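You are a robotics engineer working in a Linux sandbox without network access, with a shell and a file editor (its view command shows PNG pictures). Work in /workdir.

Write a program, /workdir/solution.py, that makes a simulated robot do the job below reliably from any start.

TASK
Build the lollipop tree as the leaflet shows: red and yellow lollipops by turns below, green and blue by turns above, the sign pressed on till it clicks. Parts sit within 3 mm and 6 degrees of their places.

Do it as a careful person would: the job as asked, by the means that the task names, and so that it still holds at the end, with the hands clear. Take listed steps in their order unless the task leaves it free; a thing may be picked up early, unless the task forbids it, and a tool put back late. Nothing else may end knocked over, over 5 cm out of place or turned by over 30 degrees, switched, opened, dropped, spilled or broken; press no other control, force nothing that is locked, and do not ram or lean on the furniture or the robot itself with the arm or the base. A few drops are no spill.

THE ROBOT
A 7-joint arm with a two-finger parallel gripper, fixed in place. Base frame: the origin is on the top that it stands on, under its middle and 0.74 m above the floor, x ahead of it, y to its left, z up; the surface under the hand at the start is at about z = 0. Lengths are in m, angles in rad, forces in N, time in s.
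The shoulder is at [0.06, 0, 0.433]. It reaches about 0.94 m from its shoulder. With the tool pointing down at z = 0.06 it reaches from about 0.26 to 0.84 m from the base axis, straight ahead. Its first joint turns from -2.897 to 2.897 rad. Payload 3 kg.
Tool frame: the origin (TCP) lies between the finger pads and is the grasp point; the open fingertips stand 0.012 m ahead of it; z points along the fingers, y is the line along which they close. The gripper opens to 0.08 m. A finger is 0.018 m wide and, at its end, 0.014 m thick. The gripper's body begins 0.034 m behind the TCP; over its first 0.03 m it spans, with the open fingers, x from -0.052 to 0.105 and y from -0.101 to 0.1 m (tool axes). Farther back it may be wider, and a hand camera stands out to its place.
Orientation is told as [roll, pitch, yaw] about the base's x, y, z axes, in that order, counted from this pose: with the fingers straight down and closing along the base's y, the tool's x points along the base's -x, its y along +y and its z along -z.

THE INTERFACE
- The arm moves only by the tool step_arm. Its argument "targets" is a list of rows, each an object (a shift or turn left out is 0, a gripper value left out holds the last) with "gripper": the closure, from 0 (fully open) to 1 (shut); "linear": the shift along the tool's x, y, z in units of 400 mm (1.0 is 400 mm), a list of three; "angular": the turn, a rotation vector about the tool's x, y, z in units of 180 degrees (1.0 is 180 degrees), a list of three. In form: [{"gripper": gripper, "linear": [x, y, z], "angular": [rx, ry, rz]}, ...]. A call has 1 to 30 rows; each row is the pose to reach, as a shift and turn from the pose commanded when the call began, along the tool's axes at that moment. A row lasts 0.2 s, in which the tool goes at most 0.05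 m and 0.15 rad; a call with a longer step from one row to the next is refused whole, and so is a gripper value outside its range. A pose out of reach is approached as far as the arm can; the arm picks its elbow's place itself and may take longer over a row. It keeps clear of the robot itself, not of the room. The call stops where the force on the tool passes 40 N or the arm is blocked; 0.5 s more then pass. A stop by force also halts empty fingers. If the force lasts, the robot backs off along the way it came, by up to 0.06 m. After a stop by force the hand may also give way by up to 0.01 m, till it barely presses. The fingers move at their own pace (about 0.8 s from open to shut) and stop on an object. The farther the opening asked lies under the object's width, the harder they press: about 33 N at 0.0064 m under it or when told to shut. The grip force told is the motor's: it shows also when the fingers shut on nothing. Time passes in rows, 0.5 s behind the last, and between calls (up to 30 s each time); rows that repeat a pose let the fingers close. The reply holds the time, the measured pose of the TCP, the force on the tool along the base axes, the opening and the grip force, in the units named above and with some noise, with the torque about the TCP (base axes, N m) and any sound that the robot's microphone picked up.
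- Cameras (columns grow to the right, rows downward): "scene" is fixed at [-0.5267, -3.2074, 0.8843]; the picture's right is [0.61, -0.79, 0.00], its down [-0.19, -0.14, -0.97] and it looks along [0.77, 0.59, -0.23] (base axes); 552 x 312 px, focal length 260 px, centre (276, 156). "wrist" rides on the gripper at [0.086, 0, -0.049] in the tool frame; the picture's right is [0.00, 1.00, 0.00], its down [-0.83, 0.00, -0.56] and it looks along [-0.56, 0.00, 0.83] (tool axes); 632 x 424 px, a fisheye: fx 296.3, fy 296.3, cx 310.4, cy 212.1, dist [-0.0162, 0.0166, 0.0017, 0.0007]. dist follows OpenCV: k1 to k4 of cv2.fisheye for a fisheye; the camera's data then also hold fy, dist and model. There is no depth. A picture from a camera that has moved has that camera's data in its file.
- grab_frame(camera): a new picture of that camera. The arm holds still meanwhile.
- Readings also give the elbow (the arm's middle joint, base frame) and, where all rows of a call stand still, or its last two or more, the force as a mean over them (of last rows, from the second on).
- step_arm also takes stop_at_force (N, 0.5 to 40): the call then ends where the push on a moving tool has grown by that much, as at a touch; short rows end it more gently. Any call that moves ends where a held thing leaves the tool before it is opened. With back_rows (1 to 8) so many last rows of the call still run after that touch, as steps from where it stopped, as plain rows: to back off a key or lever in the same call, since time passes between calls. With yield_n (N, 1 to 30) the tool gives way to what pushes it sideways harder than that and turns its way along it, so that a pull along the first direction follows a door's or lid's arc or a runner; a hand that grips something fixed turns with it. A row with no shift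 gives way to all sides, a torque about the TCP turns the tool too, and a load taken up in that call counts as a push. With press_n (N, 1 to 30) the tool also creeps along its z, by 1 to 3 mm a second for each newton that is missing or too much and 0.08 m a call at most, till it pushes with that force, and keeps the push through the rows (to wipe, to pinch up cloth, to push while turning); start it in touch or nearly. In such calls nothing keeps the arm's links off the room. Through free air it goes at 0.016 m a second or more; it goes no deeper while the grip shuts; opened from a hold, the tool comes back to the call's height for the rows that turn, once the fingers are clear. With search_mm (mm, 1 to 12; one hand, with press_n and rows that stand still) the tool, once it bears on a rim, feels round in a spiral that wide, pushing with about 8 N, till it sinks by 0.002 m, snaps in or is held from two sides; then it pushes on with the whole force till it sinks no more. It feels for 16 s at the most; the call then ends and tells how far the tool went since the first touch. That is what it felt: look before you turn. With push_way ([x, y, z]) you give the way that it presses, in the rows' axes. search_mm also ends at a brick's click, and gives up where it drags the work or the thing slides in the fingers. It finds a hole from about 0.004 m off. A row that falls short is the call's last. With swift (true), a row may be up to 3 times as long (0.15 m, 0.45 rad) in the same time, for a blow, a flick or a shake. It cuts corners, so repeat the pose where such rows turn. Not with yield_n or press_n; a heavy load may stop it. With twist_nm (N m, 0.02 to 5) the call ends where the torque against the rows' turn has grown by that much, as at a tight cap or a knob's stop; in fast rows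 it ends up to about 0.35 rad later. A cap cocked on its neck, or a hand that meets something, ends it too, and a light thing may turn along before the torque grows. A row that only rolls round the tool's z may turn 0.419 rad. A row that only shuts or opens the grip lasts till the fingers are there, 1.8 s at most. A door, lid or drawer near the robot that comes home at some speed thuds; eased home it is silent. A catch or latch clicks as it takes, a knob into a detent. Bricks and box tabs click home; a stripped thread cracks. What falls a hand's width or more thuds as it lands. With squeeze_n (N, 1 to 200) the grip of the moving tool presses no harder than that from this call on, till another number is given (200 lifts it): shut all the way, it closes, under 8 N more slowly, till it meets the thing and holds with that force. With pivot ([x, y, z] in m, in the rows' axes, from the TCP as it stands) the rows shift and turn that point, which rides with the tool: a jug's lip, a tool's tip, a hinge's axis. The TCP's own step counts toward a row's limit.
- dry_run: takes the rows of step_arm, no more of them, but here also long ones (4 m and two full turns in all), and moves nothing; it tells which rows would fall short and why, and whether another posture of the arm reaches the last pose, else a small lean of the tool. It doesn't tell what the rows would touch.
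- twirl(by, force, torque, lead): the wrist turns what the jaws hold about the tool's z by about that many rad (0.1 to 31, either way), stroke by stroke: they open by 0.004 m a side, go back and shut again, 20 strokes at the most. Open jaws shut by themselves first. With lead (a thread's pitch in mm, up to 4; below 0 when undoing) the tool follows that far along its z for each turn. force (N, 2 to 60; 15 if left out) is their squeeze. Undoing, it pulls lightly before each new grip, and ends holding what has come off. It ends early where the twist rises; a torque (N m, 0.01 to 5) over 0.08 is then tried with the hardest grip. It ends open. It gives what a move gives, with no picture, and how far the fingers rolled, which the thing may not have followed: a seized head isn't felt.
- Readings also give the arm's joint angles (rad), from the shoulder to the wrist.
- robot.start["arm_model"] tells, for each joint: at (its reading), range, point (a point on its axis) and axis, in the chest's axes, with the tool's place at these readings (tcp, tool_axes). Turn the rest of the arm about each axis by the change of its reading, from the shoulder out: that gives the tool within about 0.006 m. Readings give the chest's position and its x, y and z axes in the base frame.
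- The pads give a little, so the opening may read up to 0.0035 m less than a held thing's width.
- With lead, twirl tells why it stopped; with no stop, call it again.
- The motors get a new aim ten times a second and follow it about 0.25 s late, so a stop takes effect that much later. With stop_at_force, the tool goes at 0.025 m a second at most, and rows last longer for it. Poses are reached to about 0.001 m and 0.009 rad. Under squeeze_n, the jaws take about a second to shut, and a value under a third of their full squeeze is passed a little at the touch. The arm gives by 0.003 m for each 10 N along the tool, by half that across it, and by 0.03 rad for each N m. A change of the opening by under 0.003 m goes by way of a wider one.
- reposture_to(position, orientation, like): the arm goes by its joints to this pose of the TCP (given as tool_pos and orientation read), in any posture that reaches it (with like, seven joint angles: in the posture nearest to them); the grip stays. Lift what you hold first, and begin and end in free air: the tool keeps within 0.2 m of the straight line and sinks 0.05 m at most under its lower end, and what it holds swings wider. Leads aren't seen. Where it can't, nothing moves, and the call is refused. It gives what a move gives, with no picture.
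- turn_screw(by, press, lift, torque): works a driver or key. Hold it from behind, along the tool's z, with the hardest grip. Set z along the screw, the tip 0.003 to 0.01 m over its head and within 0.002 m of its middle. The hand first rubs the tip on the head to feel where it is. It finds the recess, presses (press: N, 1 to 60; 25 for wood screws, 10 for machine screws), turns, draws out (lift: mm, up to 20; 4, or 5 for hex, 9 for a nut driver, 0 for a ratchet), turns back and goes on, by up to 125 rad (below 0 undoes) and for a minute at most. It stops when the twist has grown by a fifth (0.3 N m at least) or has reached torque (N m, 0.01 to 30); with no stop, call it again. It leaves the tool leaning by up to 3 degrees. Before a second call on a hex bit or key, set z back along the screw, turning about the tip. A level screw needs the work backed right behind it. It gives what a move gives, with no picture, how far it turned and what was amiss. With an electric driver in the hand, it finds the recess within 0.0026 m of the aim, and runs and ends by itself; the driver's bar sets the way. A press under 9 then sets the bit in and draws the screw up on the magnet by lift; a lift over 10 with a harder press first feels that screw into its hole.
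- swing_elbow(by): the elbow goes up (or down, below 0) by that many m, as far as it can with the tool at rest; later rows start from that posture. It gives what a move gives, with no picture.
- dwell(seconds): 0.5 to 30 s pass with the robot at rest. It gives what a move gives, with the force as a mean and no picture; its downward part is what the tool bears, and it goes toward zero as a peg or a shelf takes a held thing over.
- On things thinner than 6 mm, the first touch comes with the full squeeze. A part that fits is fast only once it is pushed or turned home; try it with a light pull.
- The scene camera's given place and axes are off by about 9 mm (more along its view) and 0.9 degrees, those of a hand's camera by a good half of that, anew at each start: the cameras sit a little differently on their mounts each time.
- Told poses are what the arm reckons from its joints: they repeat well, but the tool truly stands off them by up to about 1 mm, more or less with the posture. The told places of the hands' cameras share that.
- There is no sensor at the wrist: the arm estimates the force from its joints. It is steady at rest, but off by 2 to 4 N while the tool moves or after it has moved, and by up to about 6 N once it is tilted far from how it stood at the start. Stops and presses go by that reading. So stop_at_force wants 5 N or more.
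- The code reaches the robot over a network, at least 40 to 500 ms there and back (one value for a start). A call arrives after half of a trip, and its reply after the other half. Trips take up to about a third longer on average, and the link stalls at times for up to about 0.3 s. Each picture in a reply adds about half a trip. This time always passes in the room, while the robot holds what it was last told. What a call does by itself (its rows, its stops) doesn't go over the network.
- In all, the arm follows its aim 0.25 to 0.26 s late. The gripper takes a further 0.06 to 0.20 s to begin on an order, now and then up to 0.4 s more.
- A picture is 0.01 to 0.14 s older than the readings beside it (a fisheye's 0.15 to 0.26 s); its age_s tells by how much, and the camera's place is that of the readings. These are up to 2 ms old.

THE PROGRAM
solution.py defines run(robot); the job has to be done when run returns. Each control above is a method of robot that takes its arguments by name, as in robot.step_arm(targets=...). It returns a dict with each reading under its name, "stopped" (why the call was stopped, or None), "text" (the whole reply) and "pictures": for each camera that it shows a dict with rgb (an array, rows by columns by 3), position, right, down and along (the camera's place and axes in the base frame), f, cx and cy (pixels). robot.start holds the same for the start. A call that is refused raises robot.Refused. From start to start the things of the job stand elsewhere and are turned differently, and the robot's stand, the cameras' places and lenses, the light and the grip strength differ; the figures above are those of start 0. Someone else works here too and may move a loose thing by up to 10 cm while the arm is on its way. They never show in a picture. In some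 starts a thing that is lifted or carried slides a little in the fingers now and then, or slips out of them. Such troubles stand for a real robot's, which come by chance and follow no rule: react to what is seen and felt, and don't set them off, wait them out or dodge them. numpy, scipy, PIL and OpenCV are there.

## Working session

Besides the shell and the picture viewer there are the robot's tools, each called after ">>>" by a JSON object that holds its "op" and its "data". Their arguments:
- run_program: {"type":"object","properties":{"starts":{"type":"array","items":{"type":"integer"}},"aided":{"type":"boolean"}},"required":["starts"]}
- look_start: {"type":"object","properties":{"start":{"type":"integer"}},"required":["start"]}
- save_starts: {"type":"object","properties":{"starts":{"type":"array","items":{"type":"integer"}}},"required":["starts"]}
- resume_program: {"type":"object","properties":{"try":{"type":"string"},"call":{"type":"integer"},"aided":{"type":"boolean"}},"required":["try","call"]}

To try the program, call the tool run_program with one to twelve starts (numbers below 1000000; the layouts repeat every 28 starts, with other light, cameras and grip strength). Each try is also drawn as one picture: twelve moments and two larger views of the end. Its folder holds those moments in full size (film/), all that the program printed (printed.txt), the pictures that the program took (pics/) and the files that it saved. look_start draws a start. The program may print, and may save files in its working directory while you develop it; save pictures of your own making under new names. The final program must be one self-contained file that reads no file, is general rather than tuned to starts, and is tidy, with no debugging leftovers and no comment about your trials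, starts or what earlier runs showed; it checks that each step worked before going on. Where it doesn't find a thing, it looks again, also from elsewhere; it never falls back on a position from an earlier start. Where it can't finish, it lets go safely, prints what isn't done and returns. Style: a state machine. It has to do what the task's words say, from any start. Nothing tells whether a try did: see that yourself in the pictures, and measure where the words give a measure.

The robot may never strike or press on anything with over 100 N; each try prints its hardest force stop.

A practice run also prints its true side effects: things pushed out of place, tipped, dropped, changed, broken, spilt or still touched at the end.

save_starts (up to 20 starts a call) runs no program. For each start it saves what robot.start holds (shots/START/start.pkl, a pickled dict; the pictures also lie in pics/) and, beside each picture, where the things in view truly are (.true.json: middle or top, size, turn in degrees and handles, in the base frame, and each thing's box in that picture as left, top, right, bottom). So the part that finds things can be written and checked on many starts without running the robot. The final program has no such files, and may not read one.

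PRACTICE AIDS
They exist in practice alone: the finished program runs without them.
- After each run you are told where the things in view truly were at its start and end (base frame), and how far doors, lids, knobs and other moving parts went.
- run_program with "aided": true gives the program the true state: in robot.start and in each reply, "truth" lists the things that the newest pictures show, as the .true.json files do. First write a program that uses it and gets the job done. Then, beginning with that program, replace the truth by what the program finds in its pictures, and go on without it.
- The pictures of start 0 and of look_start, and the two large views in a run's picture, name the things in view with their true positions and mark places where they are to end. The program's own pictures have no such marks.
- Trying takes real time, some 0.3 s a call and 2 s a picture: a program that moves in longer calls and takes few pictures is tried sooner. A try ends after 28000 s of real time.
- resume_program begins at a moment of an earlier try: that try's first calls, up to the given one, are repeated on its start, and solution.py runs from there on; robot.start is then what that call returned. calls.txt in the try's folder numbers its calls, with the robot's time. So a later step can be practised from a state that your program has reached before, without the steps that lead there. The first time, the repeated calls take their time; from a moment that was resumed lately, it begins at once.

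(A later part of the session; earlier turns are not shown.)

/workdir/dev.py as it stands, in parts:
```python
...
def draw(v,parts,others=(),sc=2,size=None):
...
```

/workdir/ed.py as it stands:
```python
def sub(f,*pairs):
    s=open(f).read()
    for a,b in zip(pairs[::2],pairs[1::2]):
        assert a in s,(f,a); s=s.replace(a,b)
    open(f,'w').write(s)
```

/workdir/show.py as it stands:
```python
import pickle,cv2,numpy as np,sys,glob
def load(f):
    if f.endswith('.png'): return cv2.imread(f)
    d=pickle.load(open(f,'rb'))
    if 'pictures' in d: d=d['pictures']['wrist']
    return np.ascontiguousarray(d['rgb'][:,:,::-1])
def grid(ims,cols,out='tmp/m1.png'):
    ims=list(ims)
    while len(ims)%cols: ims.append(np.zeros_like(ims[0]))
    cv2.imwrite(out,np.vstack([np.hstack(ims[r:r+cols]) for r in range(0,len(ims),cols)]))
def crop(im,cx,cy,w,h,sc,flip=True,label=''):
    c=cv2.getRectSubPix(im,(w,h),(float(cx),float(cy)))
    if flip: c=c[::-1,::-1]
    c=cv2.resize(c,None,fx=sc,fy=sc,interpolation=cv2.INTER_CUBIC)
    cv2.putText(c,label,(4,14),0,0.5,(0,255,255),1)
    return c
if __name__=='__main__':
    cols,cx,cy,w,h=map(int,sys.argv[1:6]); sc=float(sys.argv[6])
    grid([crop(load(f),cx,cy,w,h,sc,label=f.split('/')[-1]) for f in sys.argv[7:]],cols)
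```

>>> {"op": "run_program", "data": {"starts": [6,4,19,3]}}

```text
start 6: the program ran to its end; ended at 1230 s after 772 calls; force stops 0; side effects: none; picture: runs/021_start6/film.png
truly, at the start (base frame, m): tree foot middle [0.342, 0.433, 0.093], turned 50.0 degrees; large lollipop middle [0.044, 0.266, 0.055], turned 63.0 degrees; large lollipop middle [0.539, 0.635, 0.055], turned 89.0 degrees; large lollipop middle [0.021, 0.332, 0.055], turned 143.0 degrees; large lollipop middle [0.471, 0.631, 0.055], turned 169.0 degrees; large lollipop middle [0.534, 0.704, 0.055], turned -151.0 degrees; large lollipop middle [0.087, 0.352, 0.055], turned -97.0 degrees; large lollipop middle [0.509, 0.598, 0.055], turned -71.0 degrees; large lollipop middle [-0.001, 0.289, 0.055], turned -17.0 degrees; large tier middle [0.221, 0.179, 0.017], turned 44.0 degrees; large lollipop middle [0.572, 0.671, 0.055], turned 49.0 degrees; large lollipop middle [0.064, 0.309, 0.055], turned 103.0 degrees; large lollipop middle [0.043, 0.374, 0.055], turned 143.0 degrees; large lollipop middle [0.503, 0.667, 0.055], turned 169.0 degrees; small tier middle [0.536, 0.449, 0.017], turned 51.0 degrees; spacer tube middle [0.602, 0.546, 0.034], turned 21.0 degrees
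truly, at the end (base frame, m): tree foot middle [0.342, 0.433, 0.093], turned 50.0 degrees; large lollipop middle [0.413, 0.411, 0.094], turned 113.0 degrees; large lollipop middle [0.305, 0.499, 0.094], turned -92.0 degrees; large lollipop middle [0.269, 0.454, 0.094], turned 18.0 degrees; large lollipop middle [0.275, 0.397, 0.094], turned -177.0 degrees; large lollipop middle [0.362, 0.505, 0.094], turned 12.0 degrees; large lollipop middle [0.377, 0.367, 0.094], turned -78.0 degrees; large lollipop middle [0.319, 0.361, 0.094], turned 134.0 degrees; large lollipop middle [0.408, 0.468, 0.094], turned -88.0 degrees; large tier middle [0.341, 0.433, 0.057], turned 73.0 degrees; large lollipop middle [0.358, 0.484, 0.172], turned -107.0 degrees; large lollipop middle [0.393, 0.416, 0.172], turned 27.0 degrees; large lollipop middle [0.325, 0.381, 0.172], turned 128.0 degrees; large lollipop middle [0.29, 0.449, 0.172], turned -73.0 degrees; small tier middle [0.342, 0.433, 0.135], turned 72.0 degrees; swirl sign middle [0.342, 0.433, 0.208], turned -105.0 degrees
The sign is not where it was.
The sign is not where it was.
The sign is not seen in its place.
The yellow lollipop is not where it was.
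The blue lollipop is not where it was.
The green lollipop is not clearly seen in the fingers.
The green lollipop is not clearly seen in the fingers.
The green lollipop is not clearly seen in the fingers.
The tree is built.
calls 772 clock 1230.0 real 1551

start 4: the program ran to its end; ended at 652 s after 329 calls; force stops 0; side effects: none; picture: runs/021_start4/film.png
truly, at the start (base frame, m): tree foot middle [0.548, -0.152, 0.093], turned 142.0 degrees; large lollipop middle [0.689, -0.434, 0.055], turned 163.0 degrees; large lollipop middle [0.279, -0.037, 0.055], turned -153.0 degrees; large lollipop middle [0.629, -0.468, 0.055], turned -117.0 degrees; large lollipop middle [0.314, -0.095, 0.055], turned -73.0 degrees; large lollipop middle [0.221, -0.074, 0.055], turned -33.0 degrees; large lollipop middle [0.597, -0.407, 0.055], turned 3.0 degrees; large lollipop middle [0.325, -0.046, 0.055], turned 47.0 degrees; large lollipop middle [0.675, -0.482, 0.055], turned 83.0 degrees; large tier middle [0.731, -0.223, 0.017], turned 145.0 degrees; large lollipop middle [0.232, -0.025, 0.055], turned 167.0 degrees; large lollipop middle [0.644, -0.421, 0.055], turned -157.0 degrees; large lollipop middle [0.583, -0.455, 0.055], turned -117.0 degrees; large lollipop middle [0.267, -0.084, 0.055], turned -73.0 degrees; small tier middle [0.467, -0.003, 0.017], turned 125.0 degrees; spacer tube middle [0.388, 0.179, 0.034], turned 150.0 degrees
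truly, at the end (base frame, m): tree foot middle [0.548, -0.152, 0.093], turned 142.0 degrees; large lollipop middle [0.689, -0.434, 0.055], turned 163.0 degrees; large lollipop middle [0.279, -0.037, 0.055], turned -153.0 degrees; large lollipop middle [0.629, -0.468, 0.055], turned -117.0 degrees; large lollipop middle [0.314, -0.095, 0.055], turned -73.0 degrees; large lollipop middle [0.221, -0.074, 0.055], turned -33.0 degrees; large lollipop middle [0.597, -0.407, 0.055], turned 3.0 degrees; large lollipop middle [0.325, -0.046, 0.055], turned 47.0 degrees; large lollipop middle [0.675, -0.482, 0.055], turned 83.0 degrees; large tier middle [0.549, -0.152, 0.057], turned -83.0 degrees; large lollipop middle [0.232, -0.025, 0.055], turned 167.0 degrees; large lollipop middle [0.644, -0.421, 0.055], turned -157.0 degrees; large lollipop middle [0.583, -0.455, 0.055], turned -117.0 degrees; large lollipop middle [0.267, -0.084, 0.055], turned -73.0 degrees; small tier middle [0.548, -0.152, 0.135], turned 55.0 degrees; swirl sign middle [0.328, 0.214, 0.051], turned -150.0 degrees
The sign is not where it was.
The sign is not where it was.
The sign is not where it was.
The sign is not where it was.
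Not on the tree: 1 x sign, 4 x red lollipop, 4 x yellow lollipop, 2 x green lollipop, 2 x blue lollipop
calls 329 clock 650.9 real 750

start 19: the program ran to its end; ended at 1725 s after 985 calls; force stops 0; side effects: pressed on wallx+ with the arm or base; picture: runs/021_start19/film.png
truly, at the start (base frame, m): tree foot middle [0.517, -0.153, 0.093], turned 133.0 degrees; large lollipop middle [0.684, -0.47, 0.055], turned 141.0 degrees; large lollipop middle [0.29, -0.001, 0.055], turned 170.0 degrees; large lollipop middle [0.615, -0.478, 0.055], turned -139.0 degrees; large lollipop middle [0.283, -0.069, 0.055], turned -110.0 degrees; large lollipop middle [0.222, 0.005, 0.055], turned -70.0 degrees; large lollipop middle [0.61, -0.409, 0.055], turned -19.0 degrees; large lollipop middle [0.322, -0.036, 0.055], turned 10.0 degrees; large lollipop middle [0.652, -0.509, 0.055], turned 61.0 degrees; large tier middle [0.703, -0.306, 0.017], turned 145.0 degrees; large lollipop middle [0.26, 0.037, 0.055], turned 130.0 degrees; large lollipop middle [0.647, -0.441, 0.055], turned -179.0 degrees; large lollipop middle [0.578, -0.448, 0.055], turned -139.0 degrees; large lollipop middle [0.252, -0.032, 0.055], turned -110.0 degrees; small tier middle [0.453, 0.019, 0.017], turned 118.0 degrees; spacer tube middle [0.364, 0.133, 0.034], turned 149.0 degrees
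truly, at the end (base frame, m): tree foot middle [0.517, -0.153, 0.093], turned 133.0 degrees; large lollipop middle [0.47, -0.211, 0.094], turned 39.0 degrees; large lollipop middle [0.526, -0.227, 0.094], turned 97.0 degrees; large lollipop middle [0.457, -0.106, 0.094], turned -100.0 degrees; large lollipop middle [0.592, -0.144, 0.094], turned -78.0 degrees; large lollipop middle [0.576, -0.198, 0.094], turned -100.0 degrees; large lollipop middle [0.442, -0.161, 0.094], turned -37.0 degrees; large lollipop middle [0.564, -0.093, 0.094], turned 39.0 degrees; large lollipop middle [0.507, -0.078, 0.094], turned 110.0 degrees; large tier middle [0.517, -0.152, 0.057], turned -83.0 degrees; large lollipop middle [0.559, -0.187, 0.172], turned 69.0 degrees; large lollipop middle [0.483, -0.195, 0.172], turned 83.0 degrees; large lollipop middle [0.475, -0.119, 0.172], turned -135.0 degrees; large lollipop middle [0.552, -0.111, 0.172], turned -68.0 degrees; small tier middle [0.517, -0.153, 0.135], turned 51.0 degrees; swirl sign middle [0.517, -0.153, 0.208], turned 141.0 degrees
The sign is not where it was.
The sign is not where it was.
The sign is not seen in its place.
The yellow lollipop is not where it was.
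The red lollipop is not clearly seen in the fingers.
The red lollipop is not clearly seen in the fingers.
The red lollipop is not clearly seen in the fingers.
The yellow lollipop is not clearly seen in the fingers.
The yellow lollipop is not clearly seen in the fingers.
The yellow lollipop is not clearly seen in the fingers.
The yellow lollipop is not clearly seen in the fingers.
The yellow lollipop is not clearly seen in the fingers.
The way to the tree was cut short.
The way to the tree was cut short.
The way to the tree was cut short.
The tree is not where it was.
The green lollipop is not clearly seen in the fingers.
The green lollipop is not clearly seen in the fingers.
The green lollipop is not clearly seen in the fingers.
The tree is built.
calls 985 clock 1725.0 real 2158

start 3: the program ran to its end; ended at 2082 s after 1060 calls; force stops 0; side effects: lt low pop2 on the floor; picture: runs/021_start3/film.png
truly, at the start (base frame, m): tree foot middle [0.548, -0.159, 0.093], turned 117.0 degrees; large lollipop middle [0.672, -0.448, 0.055], turned 151.0 degrees; large lollipop middle [0.252, -0.054, 0.055], turned 148.0 degrees; large lollipop middle [0.606, -0.469, 0.055], turned -129.0 degrees; large lollipop middle [0.588, -0.402, 0.055], turned -9.0 degrees; large lollipop middle [0.267, -0.098, 0.055], turned -12.0 degrees; large lollipop middle [0.648, -0.492, 0.055], turned 71.0 degrees; large tier middle [0.75, -0.266, 0.017], turned 129.0 degrees; large lollipop middle [0.238, -0.007, 0.055], turned 108.0 degrees; large lollipop middle [0.63, -0.426, 0.055], turned -169.0 degrees; large lollipop middle [0.564, -0.446, 0.055], turned -129.0 degrees; small tier middle [0.44, 0.028, 0.017], turned 149.0 degrees; spacer tube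 middle [0.398, 0.154, 0.034], turned 129.0 degrees; swirl sign middle [0.353, 0.208, 0.051], turned -171.0 degrees; peg board middle [0.376, 0.181, 0.013], turned 129.0 degrees; lollipop block middle [0.229, -0.06, 0.015], turned 108.0 degrees
truly, at the end (base frame, m): tree foot middle [0.548, -0.159, 0.093], turned 117.0 degrees; large lollipop middle [0.479, -0.192, 0.091], turned -39.0 degrees; large lollipop middle [0.219, -0.115, 0.055], turned -132.0 degrees; large lollipop middle [0.189, -0.023, 0.055], turned -92.0 degrees; large lollipop middle [0.476, -0.135, 0.092], turned 55.0 degrees; large lollipop middle [0.579, -0.227, 0.094], turned -35.0 degrees; large lollipop middle [0.522, -0.23, 0.092], turned -9.0 degrees; large tier middle [0.548, -0.158, 0.058], turned 116.0 degrees; large lollipop middle [0.237, -0.008, 0.055], turned 108.0 degrees; large lollipop middle [0.63, -0.426, 0.055], turned -169.0 degrees; large lollipop middle [0.564, -0.446, 0.055], turned -129.0 degrees; large lollipop middle [0.204, -0.069, 0.055], turned -132.0 degrees; small tier middle [0.547, -0.159, 0.136], turned 116.0 degrees; swirl sign middle [0.548, -0.159, 0.208], turned 104.0 degrees; lollipop block middle [0.618, -0.447, 0.015], turned 151.0 degrees
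The spacer did not go onto the pole.
The sign is not seen in its place.
The hand did not get through.
The hand did not get through.
The yellow lollipop is not where it was.
The yellow lollipop is not clearly seen in the fingers.
The yellow lollipop is not clearly seen in the fingers.
The yellow lollipop is not clearly seen in the fingers.
The yellow lollipop is not clearly seen in the fingers.
The stick did not meet the bottom of its socket.
The yellow lollipop is not seen in its place.
The hand did not get through.
The yellow lollipop is not where it was.
The yellow lollipop is not where it was.
The red lollipop is not clearly seen in the fingers.
The hand did not get through.
The hand did not get through.
The hand did not get through.
The hand did not get through.
Not on the tree: 1 x red lollipop, 2 x yellow lollipop, 2 x green lollipop, 2 x blue lollipop
calls 1060 clock 2081.8 real 2481
```

```bash
cd /workdir && grep -n -B22 "SETBACK The sign is not where" runs/021_start6/log.txt | head -90
```

```text
83-   gauged [-0.1, 0.1, -0.5]
84-[100] t=158 carry small tier
85-   travel [0.15, 0.21, 0.26, 0.26]
86-   route small tier [536.3, 448.8, -0.3]  5.5 0.0 [ 0.99  0.17 -0.    2.33 -0.    0.65  0.56] 4.0s
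87-[102] t=162 align small tier
88-   fit@104 held small tier x1 score 0.85 shift [0.4, -0.2, -0.2] turn [0.1, 0.2, -0.2]
89-   has_moved False
90-   fit@104 large tier x1 score 0.98 shift [0.0, 0.1, -0.0] turn [0.1, 0.2, 0.0]
91-   fit@106 held small tier x1 score 0.82 shift [0.3, -0.2, -0.1] turn [0.1, 0.1, -0.2]
92-   has_moved False
93-   fit@106 large tier x1 score 0.98 shift [0.0, 0.1, -0.3] turn [-0.0, -0.0, -0.1]
94-[107] t=166 thread small tier
95-   push -0.1
96-[109] t=175 release small tier
97-[111] t=178 check small tier
98-   fit@112 small tier x1 score 0.85 shift [-0.4, 0.0, -0.3] turn [0.2, -0.2, -0.0]
99-[112] t=178 choose small tier
100-   route sign [667.0, 571.7, 12.0]  ( 3.14 (0.45 0.0)) 0.04 [ 0.64  1.1   0.13  1.1   0.31  0.64 -0.96] 0.6s
101-[112] t=178 approach sign
102-   travel [0.26, 0.33, 0.33, 0.19]
103-   fit@118 sign x1 score 0.00 shift [-0.7, -0.9, 0.0] turn [0.2, -0.7, -0.4]
104-   fit@118 sign x16 score 0.00 shift [-0.5, -1.0, 0.0] turn [0.3, -0.9, 94.3]
105:   SETBACK The sign is not where it was. | 
106-[118] t=186 recover sign
107-[119] t=187 survey sign
108-[121] t=188 search sign
109-   travel [0.18, 0.33, 0.33, 0.33]
110-   travel [0.33, 0.33, 0.33, 0.33]
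111-   travel [0.33, 0.33, 0.33, 0.33]
112-   travel [0.33, 0.33, 0.41, 0.41]
113-   travel [0.41, 0.41, 0.41, 0.41]
114-   travel [0.41, 0.41, 0.41, 0.41]
115-   travel [0.41, 0.41, 0.41, 0.41]
116-   travel [0.41, 0.41, 0.33, 0.33]
117-   travel [0.33, 0.33, 0.33, 0.33]
118-   travel [0.33, 0.33, 0.33, 0.33]
119-   travel [0.33, 0.33, 0.33, 0.33]
120-[155] t=227 take_stock sign
121-   loose [('sign', [666.5, 571.1, 12.0]), ('red lo', [44.7, 265.9, 89.0]), ('red lo', [533.9, 703.4, 89.0]), ('red lo', [21.9, 330.8, 89.0]), ('red lo', [508.9, 597.4, 89.0]), ('yellow', [86.8, 350.9, 89.0]), ('yellow', [-0.7, 288.1, 89.0]), ('yellow', [470.7, 631.0, 89.0]), ('yellow', [539.1, 634.1, 89.0]), ('green ', [43.9, 373.7, 89.0]), ('green ', [571.9, 669.7, 89.0]), ('blue l', [64.4, 307.9, 89.0]), ('blue l', [502.4, 666.8, 89.0])] foot [341.5, 432.9, 0.0] err [3.6, 5.8, 9.0, -1.2, -5.6, -1.1] stack [0, 30, -91, -15] filled 0 leaflet 330 spots 8 17.2s
122-[155] t=227 choose sign
123-   route sign [666.5, 571.1, 12.0]  ( -0.52 (-0.3 0.0)) 0.58 [ 0.69  1.1   0.09  1.05 -0.05  0.69 -3.27] 0.6s
124-[155] t=227 approach sign
125-   travel [0.33, 0.33, 0.33, 0.19]
126-   fit@161 sign x1 score 0.00 shift [0.0, -0.3, -0.0] turn [0.2, 0.0, -0.0]
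127-   fit@161 sign x16 score 0.00 shift [-1.1, 0.8, -0.0] turn [0.0, -0.0, 39.1]
128:   SETBACK The sign is not where it was. | 
```

View /workdir/runs/021_start6/film.png

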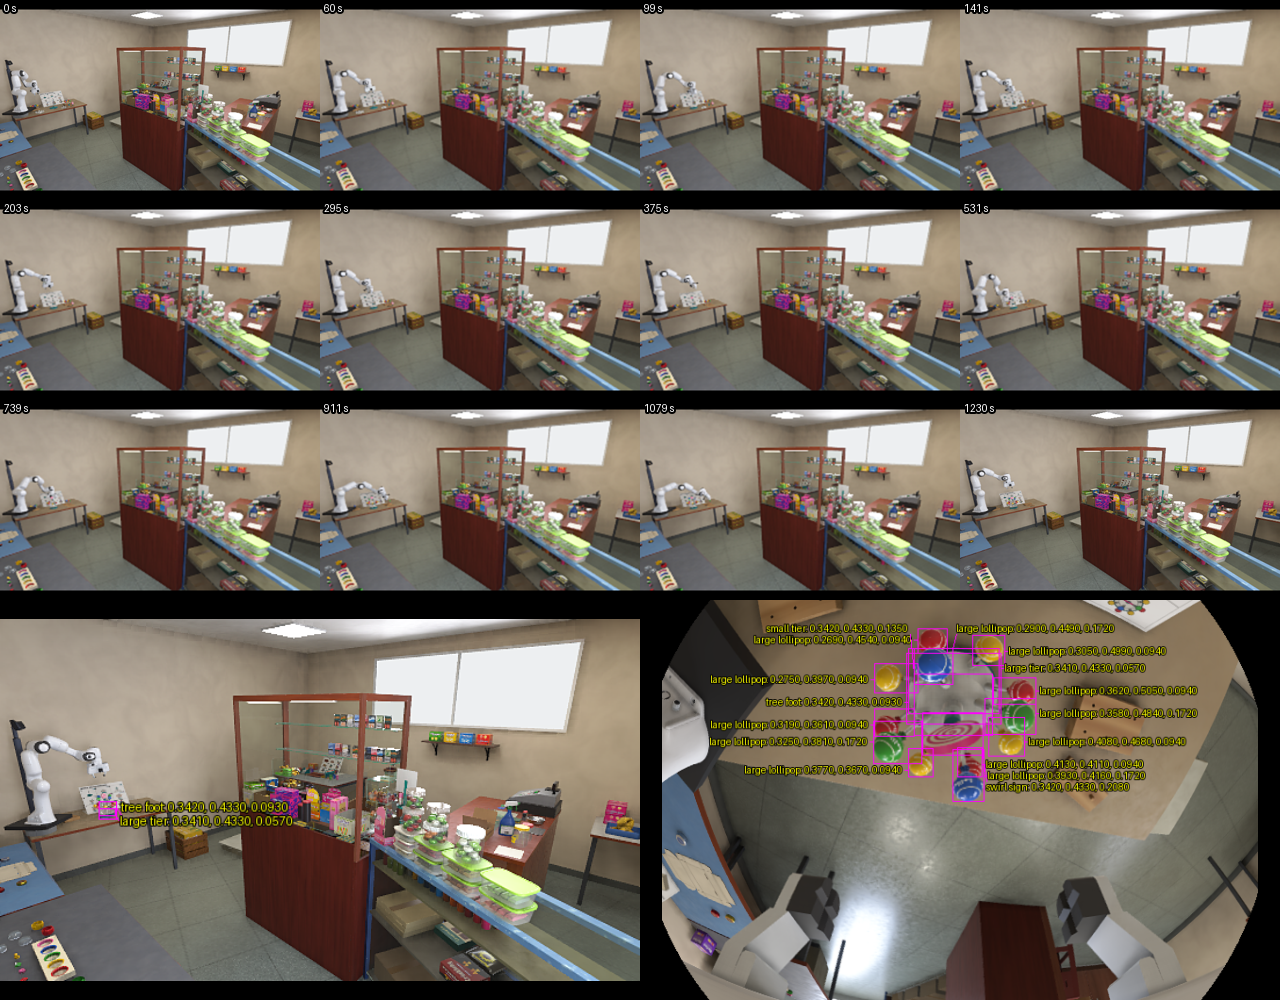

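```bash
cd /workdir && grep -n -B7 "SETBACK The .* lollipop is not where" runs/021_start6/log.txt | cut -c1-200; grep -n -B24 "SETBACK The green" runs/021_start6/log.txt | cut -c1-160 | head -70; cat rec.py
```

```text
288-   fit@344 large tier x1 score 0.92 shift [-1.1, 0.1, 0.1] turn [-0.3, -2.3, 2.4]
289-[344] t=535 choose red lollipop
290-   route yellow lollipop [540.2, 634.7, 89.0] (large tier 6.0) ( 3.32 (-0.2 0.0)) 0.32 [ 0.98  0.99 -0.05  1.14 -0.13  0.88 -2.28] 2.9s
291-[344] t=535 approach yellow lollipop
292-   travel [0.19, 0.33, 0.33, 0.21]
293-   fit@351 yellow lollipop x1 score 0.25 shift [-3.2, 0.4, -0.0] turn [-0.0, 0.0, 0.0]
294-   fit@351 yellow lollipop x1 score 0.25 shift [-3.2, 0.4, -0.0] turn [-0.0, 0.0, 0.0]
295:   SETBACK The yellow lollipop is not where it was. | 
--
541-   fit@598 small tier x8 score 0.72 shift [0.3, -0.4, -0.0] turn [1.7, -0.7, 46.8]
542-[598] t=934 choose blue lollipop
543-   route blue lollipop [63.5, 307.1, 89.0] (small tier 0.0) ( 4.71 (0.4 0.0)) 0.37 [ 1.56 -0.03  0.    2.74 -0.01  0.84 -3.15] 7.3s
544-[598] t=934 approach blue lollipop
545-   travel [0.28, 0.33, 0.33, 0.21]
546-   fit@605 blue lollipop x1 score 0.21 shift [-0.4, 1.5, 0.0] turn [-0.0, -1.2, 0.2]
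547-   fit@605 blue lollipop x1 score 0.21 shift [-0.4, 1.5, 0.0] turn [-0.0, -1.2, 0.2]
548:   SETBACK The blue lollipop is not where it was. | 
584-   fit@663 small tier x1 score 0.81 shift [0.2, -0.5, -0.1] turn [1.4, -0.2, 0.1]
585-[664] t=1053 plant blue lollipop
586-   call 665 step_arm stopped: stopped in row 18: the force on the tool changed by as much  heard: None [2.2, -2.4, 1.9]
587-   push -0.6
588-   fit@666 small tier x1 score 0.85 shift [-1.1, 0.7, -0.2] turn [1.3, 3.6, 1.9]
589-   twist -2.7
590-[667] t=1059 release blue lollipop
591-[669] t=1062 check blue lollipop
592-   fit@670 small tier x1 score 0.84 shift [0.4, -0.2, -0.3] turn [2.2, 1.9, -1.8]
593-[670] t=1062 choose blue lollipop
594-   route green lollipop [571.7, 668.9, 89.0] (small tier 1.0) ( 0.87 (0.4 0.0)) 0.32 [ 0.93  1.05 -0.01  1.12 -0.02  0.57  0.07] 3.7s
595-[670] t=1062 approach green lollipop
596-   travel [0.27, 0.33, 0.33, 0.21]
597-   fit@676 green lollipop x1 score 0.82 shift [-0.9, 1.0, -0.1] turn [-0.2, -0.2, -0.0]
598-   fit@676 green lollipop x1 score 0.82 shift [-0.9, 1.0, -0.1] turn [-0.2, -0.2, -0.0]
599-   fit@678 green lollipop x1 score 0.81 shift [0.2, 0.9, 0.2] turn [-0.1, -0.3, -0.5]
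600-   fit@678 green lollipop x1 score 0.81 shift [0.2, 0.9, 0.2] turn [-0.1, -0.3, -0.5]
601-   fit@680 green lollipop x1 score 0.50 shift [3.3, 1.9, -0.3] turn [-0.4, -0.7, -0.2]
602-   fit@680 green lollipop x1 score 0.50 shift [3.3, 1.9, -0.3] turn [-0.4, -0.7, -0.2]
603-[680] t=1081 grasp green lollipop
604-[683] t=1086 gauge green lollipop
605-   has_moved False
606-   fit@684 held green lollipop x1 score 0.49 shift [-0.2, 1.0, -0.1] turn [4.2, -2.7, -0.3]
607-   gauged None
608:   SETBACK The green lollipop is not clearly seen in the fingers. | 
609-[684] t=1086 recover green lollipop
610-[685] t=1087 gauge green lollipop
611-   has_moved False
612-   fit@686 held green lollipop x1 score 0.65 shift [-0.0, 1.0, -0.1] turn [1.6, -0.1, -0.2]
613-   gauged None
614:   SETBACK The green lollipop is not clearly seen in the fingers. | 
615-[686] t=1087 recover green lollipop
616-[687] t=1089 gauge green lollipop
617-   has_moved False
618-   fit@688 held green lollipop x1 score 0.68 shift [0.0, 1.1, -0.2] turn [0.8, 0.5, -0.2]
619-   gauged None
620:   SETBACK The green lollipop is not clearly seen in the fingers. | 
from dev import *
import sys
np.set_printoptions(precision=2,suppress=True,linewidth=200)
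SH={s.name:s for s in [FOOT,LARGE_TIER,SMALL_TIER,SPACER,SIGN,*LOLLIPOPS.values()]}
def rundir(r): return (glob.glob('runs/'+r.replace('s','_start') if '_' not in r else 'runs/'+r) or sorted(glob.glob(f'runs/{r}*')))[-1]
class Run:
    def __init__(s,r):
        s.dir=rundir(r); s.calls=[]
        with open(s.dir+'/rec.pkl','rb') as f:
            while True:
                try: s.calls.append(pickle.load(f))
                except Exception: break
        if len(s.calls)>1 and s.calls[1][0]=='resumed':
            r,n=s.calls[1][2]; old=Run(r); s.calls=old.calls[:n+1]+s.calls[2:]; s.old=[f for f in old.fits if f[0]<=n]
        try: s.fits=getattr(s,'old',[])+pickle.load(open(s.dir+'/fits.pkl','rb'))
        except Exception: s.fits=[]
    def state(s,n):
        while not isinstance(s.calls[n][2],dict) or 'finger_gap' not in s.calls[n][2]: n-=1
        return s.calls[n][2]
    def looks(s): return [n for n,c in enumerate(s.calls) if c[0]=='grab_frame']
    def view(s,n):
        f=min(s.fits,key=lambda f:abs(f[0]-n)); rig=Rig(Pose(f[9],f[10])); rig.error,rig.gains=f[7],f[8]
        return View(s.calls[n][2]['pictures']['wrist'],rig,s.state(n)['finger_gap'])
    def parts(s,n,prior=False): return [Part(SH[f[1].rstrip('*')],(s.view(n).tool if f[1][-1]=='*' else Pose())@Pose(*(f[4:6] if prior else f[2:4]))) for f in s.fits if f[0]==n and f[1].rstrip('*') in SH]
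if __name__=='__main__':
    import os
    if os.path.exists('tmp/m1.png'): os.remove('tmp/m1.png')
    R=Run(sys.argv[1]); cols=int(sys.argv[2]); sc=float(sys.argv[3]); box=list(map(int,sys.argv[4].split(','))) if ',' in sys.argv[4] else None; ims=[]
    for a in sys.argv[5:]:
        n=min(R.looks(),key=lambda k:abs(k-int(a.rstrip('r')))); v=R.view(n); P=[] if a.endswith('r') else R.parts(n)
        im=draw(v,P,P,sc=sc)
        if box: x,y,w,h=[int(b*sc) for b in box]; im=np.ascontiguousarray(im[y:y+h,x:x+w])
        cv2.putText(im,a,(4,14),0,0.5,(0,255,255),1); ims.append(im)
    show.grid(ims,cols)
```

```bash
cd /workdir && python3 rec.py 021s6 3 1.4 160,100,300,260 351 605 680 684 686 688; sed -n 620,680p runs/021_start6/log.txt | cut -c1-150
```

```text
   SETBACK The green lollipop is not clearly seen in the fingers. | 
[688] t=1089 recover green lollipop
[689] t=1090 survey green lollipop
[690] t=1090 search green lollipop
   travel [0.3, 0.3, 0.48, 0.48]
   travel [0.48, 0.48, 0.48, 0.48]
   travel [0.48, 0.48, 0.48, 0.48]
   travel [0.48, 0.48, 0.48, 0.48]
   travel [0.48, 0.48, 0.4, 0.4]
   travel [0.4, 0.4, 0.4, 0.4]
   travel [0.4, 0.4, 0.4, 0.4]
   travel [0.4, 0.4, 0.4, 0.4]
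[715] t=1120 take_stock green lollipop
   loose [] foot [341.7, 433.5, 0.0] err [3.6, 5.8, 9.0, -1.2, -5.6, -1.1] stack [0, 29, -91, -17, 75] filled 11 leaflet 330 spots 8 18.7s
[715] t=1120 gauge green lollipop
   has_moved False
   fit@716 held green lollipop x1 score 0.71 shift [0.4, 1.4, 0.0] turn [-0.4, 2.0, 0.2]
   gauged None
   travel [0.4, 0.4, 0.44, 0.44]
   has_moved False
   fit@719 held green lollipop x1 score 0.82 shift [0.6, 0.6, -0.2] turn [-6.3, 8.2, 0.2]
   gauged None
   travel [0.44, 0.44, 0.44, 0.44]
   has_moved False
   fit@723 held green lollipop x1 score 0.79 shift [0.1, 0.8, -0.5] turn [-0.6, 2.5, -0.0]
   gauged None
   travel [0.44, 0.44, 0.44, 0.44]
   has_moved False
   fit@727 held green lollipop x1 score 0.85 shift [-0.1, 1.1, -1.0] turn [-1.0, 2.2, -0.3]
   gauged [2.9, 2.8, -2.3]
   travel [0.44, 0.44, 0.44, 0.44]
   has_moved False
   fit@731 held green lollipop x1 score 0.93 shift [-0.0, 1.1, -0.9] turn [-0.9, 2.5, -0.1]
   gauged [3.1, 3.0, -2.3]
[731] t=1162 carry green lollipop
   travel [0.44, 0.44, 0.27, 0.27]
   route green lollipop [574.3, 672.6, 88.9] (small tier 1.0) 2.27 0.01 [ 1.05  0.94  0.06  1.03 -0.17  1.95 -3.31] 3.1s
[733] t=1166 align green lollipop
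   fit@735 small tier x1 score 0.85 shift [-0.4, -0.5, -0.1] turn [1.5, -0.0, -0.3]
   fit@737 small tier x1 score 0.85 shift [0.3, -0.2, 0.0] turn [1.4, -0.0, 0.1]
[738] t=1171 plant green lollipop
   call 739 step_arm stopped: stopped in row 18: the force on the tool changed by as much  heard: None [3.5, 2.4, 1.9]
   push 0.0
   fit@740 small tier x1 score 0.92 shift [-0.4, -0.4, 0.3] turn [0.5, 0.1, -0.6]
   twist 2.1
[740] t=1175 release green lollipop
[742] t=1178 check green lollipop
   fit@743 small tier x1 score 0.79 shift [-0.1, 0.1, 0.1] turn [0.2, 0.5, -2.0]
   fit@743 small tier x8 score 0.79 shift [-0.1, 0.1, 0.1] turn [-0.0, 0.6, 43.0]
[743] t=1178 choose green lollipop
[743] t=1178 survey green lollipop
[745] t=1180 search green lollipop
   travel [0.28, 0.33, 0.41, 0.41]
   travel [0.41, 0.41, 0.41, 0.41]
   travel [0.41, 0.41, 0.41, 0.41]
   travel [0.41, 0.41, 0.41, 0.41]
   travel [0.41, 0.41, 0.33, 0.33]
   travel [0.33, 0.33, 0.33, 0.33]
   travel [0.33, 0.33, 0.33, 0.33]
   travel [0.33, 0.33, 0.33, 0.33]
[771] t=1214 take_stock green lollipop
```

View /workdir/tmp/m1.png

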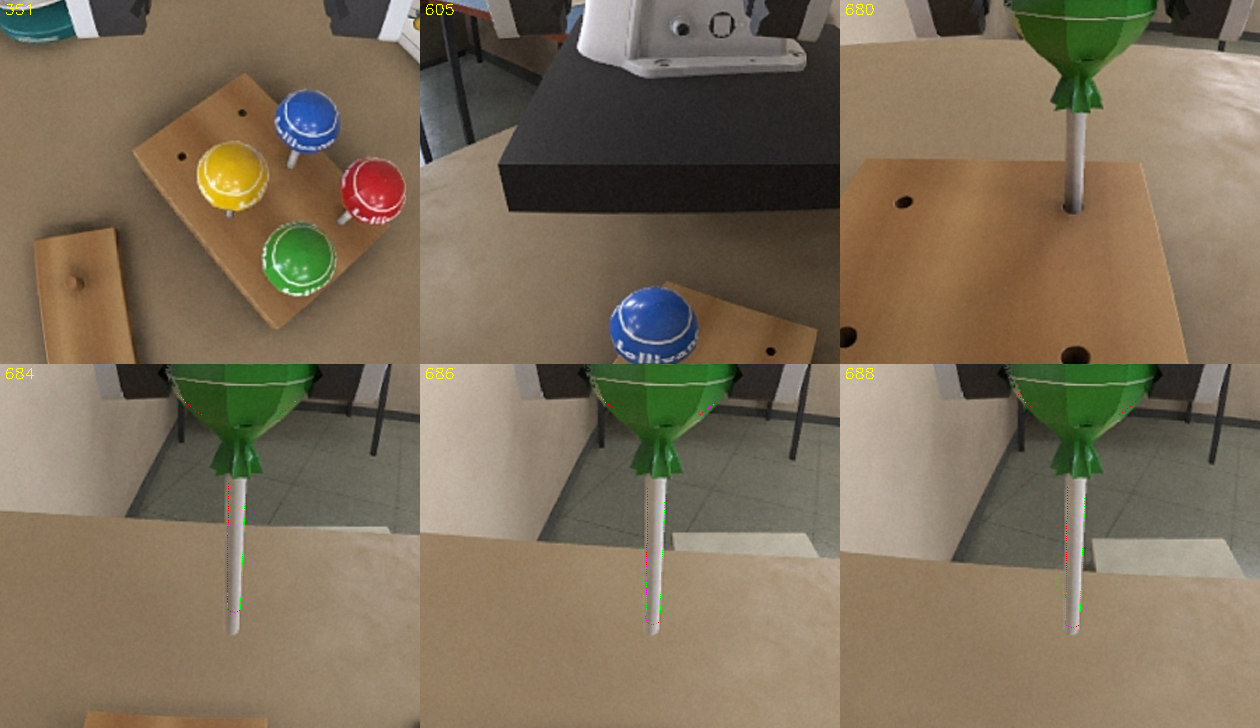

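```bash
cd /workdir && cat dev.py snap.py | head -80; python3 rec.py 021s6 3 1.0 100,0,420,330 676 678 680 676r 678r 680r
```

```text
import pickle,glob,json,numpy as np,cv2
import show
def truth_of(s):
    T={}
    for f in sorted(glob.glob(f'data/s{s}/*.pkl')):
        for t in pickle.load(open(f,'rb')).get('truth',[]): T[(t['name'],tuple(t['centre']))]=t
    return list(T.values())
STARTS=[0,1,3,6,10,11,15,18,21,27]
from core import *
def tool_of(d): return Pose(Rotation.from_euler('xyz',d['orientation']).as_matrix()@TOOL_DOWN,d['tool_pos'])
def load_views(pattern,rig=None):
    ds=[pickle.load(open(f,'rb')) for f in sorted(glob.glob(pattern))]
    if rig is None:
        seats=[tool_of(d).inverse()@told_pose(d['pictures']['wrist']) for d in ds]
        rig=Rig(Pose(Rotation.from_matrix([s.R for s in seats]).mean().as_matrix(),np.mean([s.p for s in seats],0)))
    vs=[View(d['pictures']['wrist'],rig,d['finger_gap']) for d in ds]
    for v,d in zip(vs,ds): v.d=d
    return vs
def draw(v,parts,others=(),sc=2,size=None):
    im=cv2.resize(v.rgb[:,:,::-1].astype(np.uint8),None,fx=sc,fy=sc,interpolation=cv2.INTER_CUBIC); allp=[]
    for p in parts:
        pts,n,_,_,off,s=match(v,p,2,[o for o in others if o is not p])
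        for q,x,st in zip(v.project(pts),off,s):
            cv2.circle(im,tuple(np.round(q*sc+(sc-1)/2).astype(int)),1 if sc>2 else 0,(0,255,0) if abs(x)<1 and st>5 else (0,0,255) if st>5 else (255,0,255),-1); allp.append(q)
    if size:
        c=(np.max(allp,0)+np.min(allp,0))/2*sc if allp else v.centre*sc
        return show.crop(im,c[0],c[1],size,size,1)
    return np.ascontiguousarray(im[::-1,::-1])
from rec import *
import io,core
SHX=dict(SH,block=BLOCK_PIECE)
def snaps(R):
    out=[]
    with open(R.dir+'/states.pkl','rb') as f:
        while True:
            try: out.append(pickle.load(f))
            except Exception: return out
def job_of(b):
    job=Job.__new__(Job); u=pickle.Unpickler(io.BytesIO(b))
    u.persistent_load=lambda k:{'shape':lambda:SHX[k[1]],'robot':lambda:None,'grip':lambda:(list(GRIPS.values())+list(LYING_GRIPS.values()))[k[1]],'none':lambda:None,'rgb':lambda:np.frombuffer(k[1],np.uint8).reshape(k[2]).astype(np.float32),'class':lambda:getattr(core,k[1]),'job':lambda:job}[k[0]]()
    job.__dict__.update(u.load()); return job
def job_at(R,n,name=None): return job_of([s for s in snaps(R) if s[0]==n and name in (None,s[1])][0][2])
```

View /workdir/tmp/m1.png

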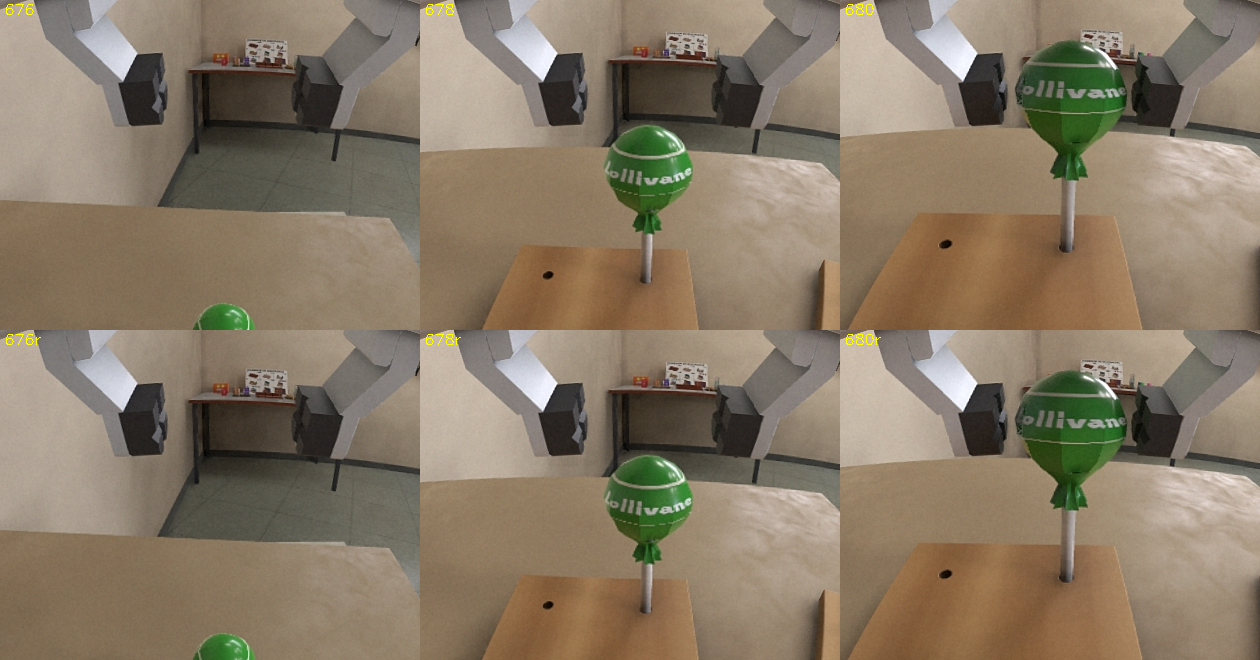

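```bash
cd /workdir && python3 - <<'E'
from ed import sub
sub('rec.py',"im=draw(v,P,P,sc=sc)","im=draw(v,P[-1:] if len({p.shape for p in P})==1 else P,sc=sc)")
E
python3 rec.py 021s6 3 2.1 220,20,200,400 678 680 351
```

```text
(no output)
```

View /workdir/tmp/m1.png

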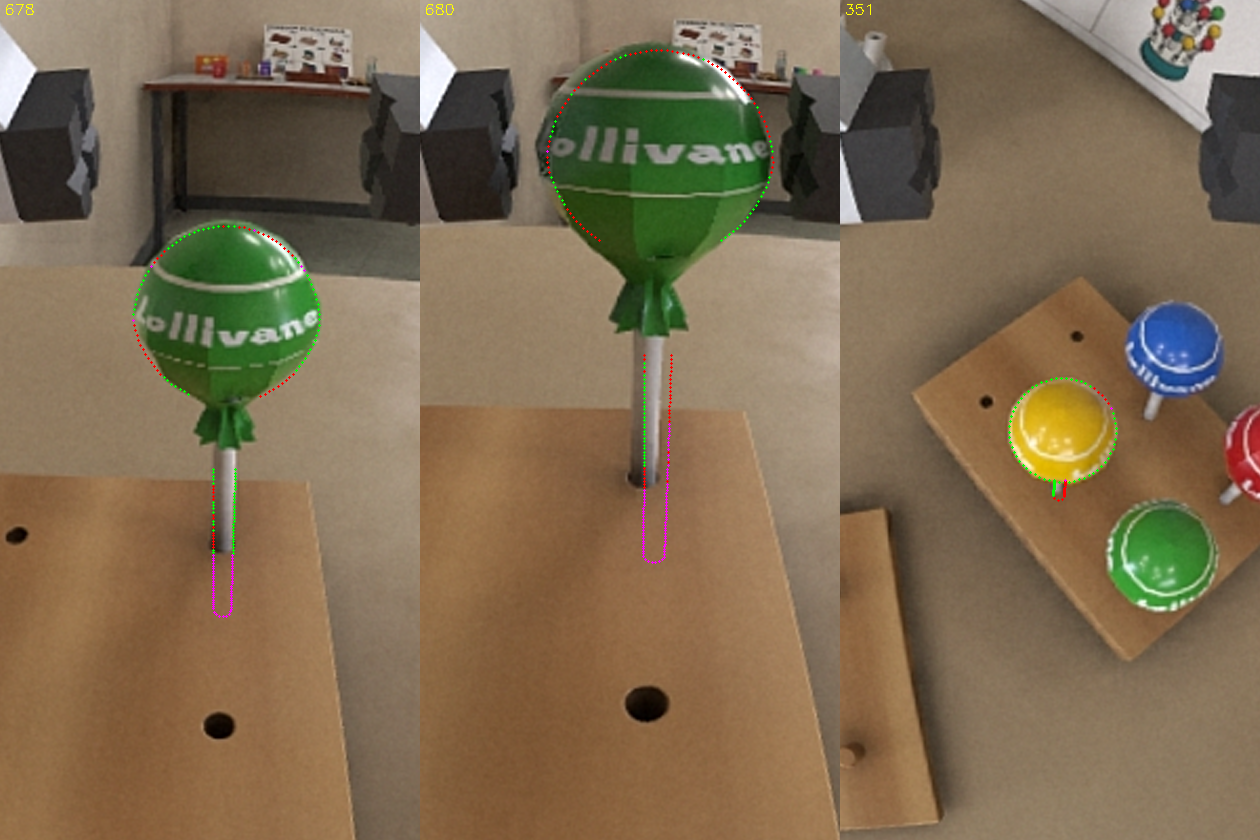

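```bash
cd /workdir && grep -n "SETBACK\|call .*stopped\|REFUSED" runs/021_start19/log.txt | grep -v "changed by as much" | cut -c1-220
```

```text
115:   SETBACK The sign is not where it was. | 
139:   SETBACK The sign is not where it was. | 
187:   SETBACK The sign is not seen in its place. | 
279:   SETBACK The yellow lollipop is not where it was. | 
377:   SETBACK The red lollipop is not clearly seen in the fingers. | 
383:   SETBACK The red lollipop is not clearly seen in the fingers. | 
390:   REFUSED reposture_to it found no way there; nothing moved
392:   call 445 reposture_to stopped: the arm was blocked (forearm on something outside); the comm heard: None [-0.7, 2.6, 0.6]
394:   call 446 reposture_to stopped: the arm was blocked (forearm on something outside); the comm heard: None [0.1, 3.0, 0.2]
396:   call 447 reposture_to stopped: the arm was blocked (forearm on something outside); the comm heard: None [0.3, 2.3, -1.9]
397:   SETBACK The red lollipop is not clearly seen in the fingers. | the arm was blocked (forearm on something outside); the commanded pose
464:   SETBACK The yellow lollipop is not clearly seen in the fingers. | 
471:   call 525 reposture_to stopped: the arm was blocked (forearm on something outside); the comm heard: None [0.0, 0.5, -0.8]
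473:   call 526 reposture_to stopped: the arm was blocked (forearm on something outside); the comm heard: None [-0.3, 1.3, 1.4]
475:   REFUSED reposture_to it found no way there; nothing moved
477:   call 528 reposture_to stopped: the arm was blocked (forearm on something outside); the comm heard: None [0.5, 1.6, 0.8]
479:   call 529 reposture_to stopped: the arm was blocked (forearm on something outside); the comm heard: None [0.6, 1.7, -0.2]
480:   SETBACK The yellow lollipop is not clearly seen in the fingers. | the arm was blocked (forearm on something outside); the commanded pose
487:   call 532 reposture_to stopped: the arm was blocked (forearm on something outside); the comm heard: None [1.4, 1.5, -0.2]
489:   call 533 reposture_to stopped: the arm was blocked; the commanded pose is now the measured  heard: None [1.2, 1.0, -2.0]
491:   call 534 reposture_to stopped: the arm was blocked (forearm on something outside); the comm heard: None [-0.1, 2.5, -0.5]
493:   call 535 reposture_to stopped: the arm was blocked (forearm on something outside); the comm heard: None [0.4, 1.3, 0.4]
495:   call 536 reposture_to stopped: the arm was blocked (forearm on something outside); the comm heard: None [0.1, 1.1, -1.4]
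497:   call 537 reposture_to stopped: the arm was blocked (forearm on something outside); the comm heard: None [0.5, 0.9, -1.4]
499:   call 538 reposture_to stopped: the arm was blocked; the commanded pose is now the measured  heard: None [0.3, -0.7, 0.4]
539:   SETBACK The yellow lollipop is not clearly seen in the fingers. | 
545:   SETBACK The yellow lollipop is not clearly seen in the fingers. | 
552:   call 581 reposture_to stopped: the arm was blocked (forearm on something outside); the comm heard: None [-0.3, 0.4, -2.5]
554:   call 582 reposture_to stopped: the arm was blocked (forearm on something outside); the comm heard: None [1.4, 0.6, -0.1]
556:   REFUSED reposture_to it found no way there; nothing moved
558:   call 584 reposture_to stopped: the arm was blocked (forearm on something outside); the comm heard: None [2.1, 1.1, -2.0]
560:   call 585 reposture_to stopped: the arm was blocked (forearm on something outside); the comm heard: None [0.2, 1.7, -1.0]
561:   SETBACK The yellow lollipop is not clearly seen in the fingers. | the arm was blocked (forearm on something outside); the commanded pose
645:   REFUSED reposture_to it found no way there; nothing moved
646:   SETBACK The way to the tree was cut short. | it found no way there; nothing moved
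654:   REFUSED reposture_to it found no way there; nothing moved
655:   SETBACK The way to the tree was cut short. | it found no way there; nothing moved
663:   REFUSED reposture_to it found no way there; nothing moved
664:   SETBACK The way to the tree was cut short. | it found no way there; nothing moved
669:   REFUSED reposture_to it found no way there; nothing moved
792:   SETBACK The tree is not where it was. | 
871:   SETBACK The green lollipop is not clearly seen in the fingers. | 
877:   SETBACK The green lollipop is not clearly seen in the fingers. | 
884:   call 893 reposture_to stopped: the arm was blocked (forearm on something outside); the comm heard: None [-0.8, 0.3, -0.3]
886:   call 894 reposture_to stopped: the arm was blocked; the commanded pose is now the measured  heard: None [1.6, -1.2, -0.4]
888:   call 896 reposture_to stopped: the arm was blocked; the commanded pose is now the measured  heard: None [-0.6, 0.6, -2.0]
890:   call 897 reposture_to stopped: the arm was blocked (forearm on something outside); the comm heard: None [0.0, -0.1, 0.6]
892:   call 898 reposture_to stopped: the arm was blocked; the commanded pose is now the measured  heard: None [-0.7, 1.2, -0.3]
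893:   SETBACK The green lollipop is not clearly seen in the fingers. | the arm was blocked; the commanded pose is now the measured one
```

```bash
cd /workdir && grep -n "SETBACK\|call .*stopped\|REFUSED" runs/021_start3/log.txt | cut -c1-200
```

```text
71:   call 81 step_arm stopped: stopped in row 29: the force on the tool changed by as much  heard: None [-1.2, -1.1, 0.9]
73:   SETBACK The spacer did not go onto the pole. | stopped in row 29: the force on the tool changed by as much as was ask
175:   call 157 step_arm stopped: stopped in row 14: the force on the tool changed by as much  heard: snap [-2.0, 0.7, 0.9]
181:   SETBACK The sign is not seen in its place. | 
217:   call 211 step_arm stopped: stopped in row 18: the force on the tool changed by as much  heard: None [-0.9, 0.6, 2.0]
250:   call 243 step_arm stopped: stopped in row 18: the force on the tool changed by as much  heard: None [-0.2, 0.6, 1.1]
285:   call 276 step_arm stopped: stopped in row 19: the force on the tool changed by as much  heard: None [-1.3, 0.6, 2.3]
320:   call 307 step_arm stopped: stopped in row 18: the force on the tool changed by as much  heard: None [-1.0, 0.5, 1.9]
332:   SETBACK The hand did not get through. | 
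351:   SETBACK The hand did not get through. | 
371:   SETBACK The yellow lollipop is not where it was. | 
402:   SETBACK The yellow lollipop is not clearly seen in the fingers. | 
408:   SETBACK The yellow lollipop is not clearly seen in the fingers. | 
414:   SETBACK The yellow lollipop is not clearly seen in the fingers. | 
476:   SETBACK The yellow lollipop is not clearly seen in the fingers. | 
525:   REFUSED reposture_to it found no way there; nothing moved
552:   SETBACK The stick did not meet the bottom of its socket. | 
588:   call 642 step_arm stopped: stopped in row 20: the force on the tool changed by as much  heard: None [-1.0, -0.2, 1.7]
594:   call 645 step_arm stopped:  heard: thud, thud [-1.3, -0.7, -0.1]
595:   call 646 step_arm stopped:  heard: thud, thud, thud, thud [-0.9, -0.9, 0.0]
598:   SETBACK The yellow lollipop is not seen in its place. | 
617:   SETBACK The hand did not get through. | 
638:   SETBACK The yellow lollipop is not where it was. | 
661:   SETBACK The yellow lollipop is not where it was. | 
693:   SETBACK The red lollipop is not clearly seen in the fingers. | 
762:   call 887 step_arm stopped: stopped in row 18: the force on the tool changed by as much  heard: None [1.2, 0.3, 3.1]
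775:   SETBACK The hand did not get through. | 
795:   SETBACK The hand did not get through. | 
815:   SETBACK The hand did not get through. | 
835:   SETBACK The hand did not get through. | 
```

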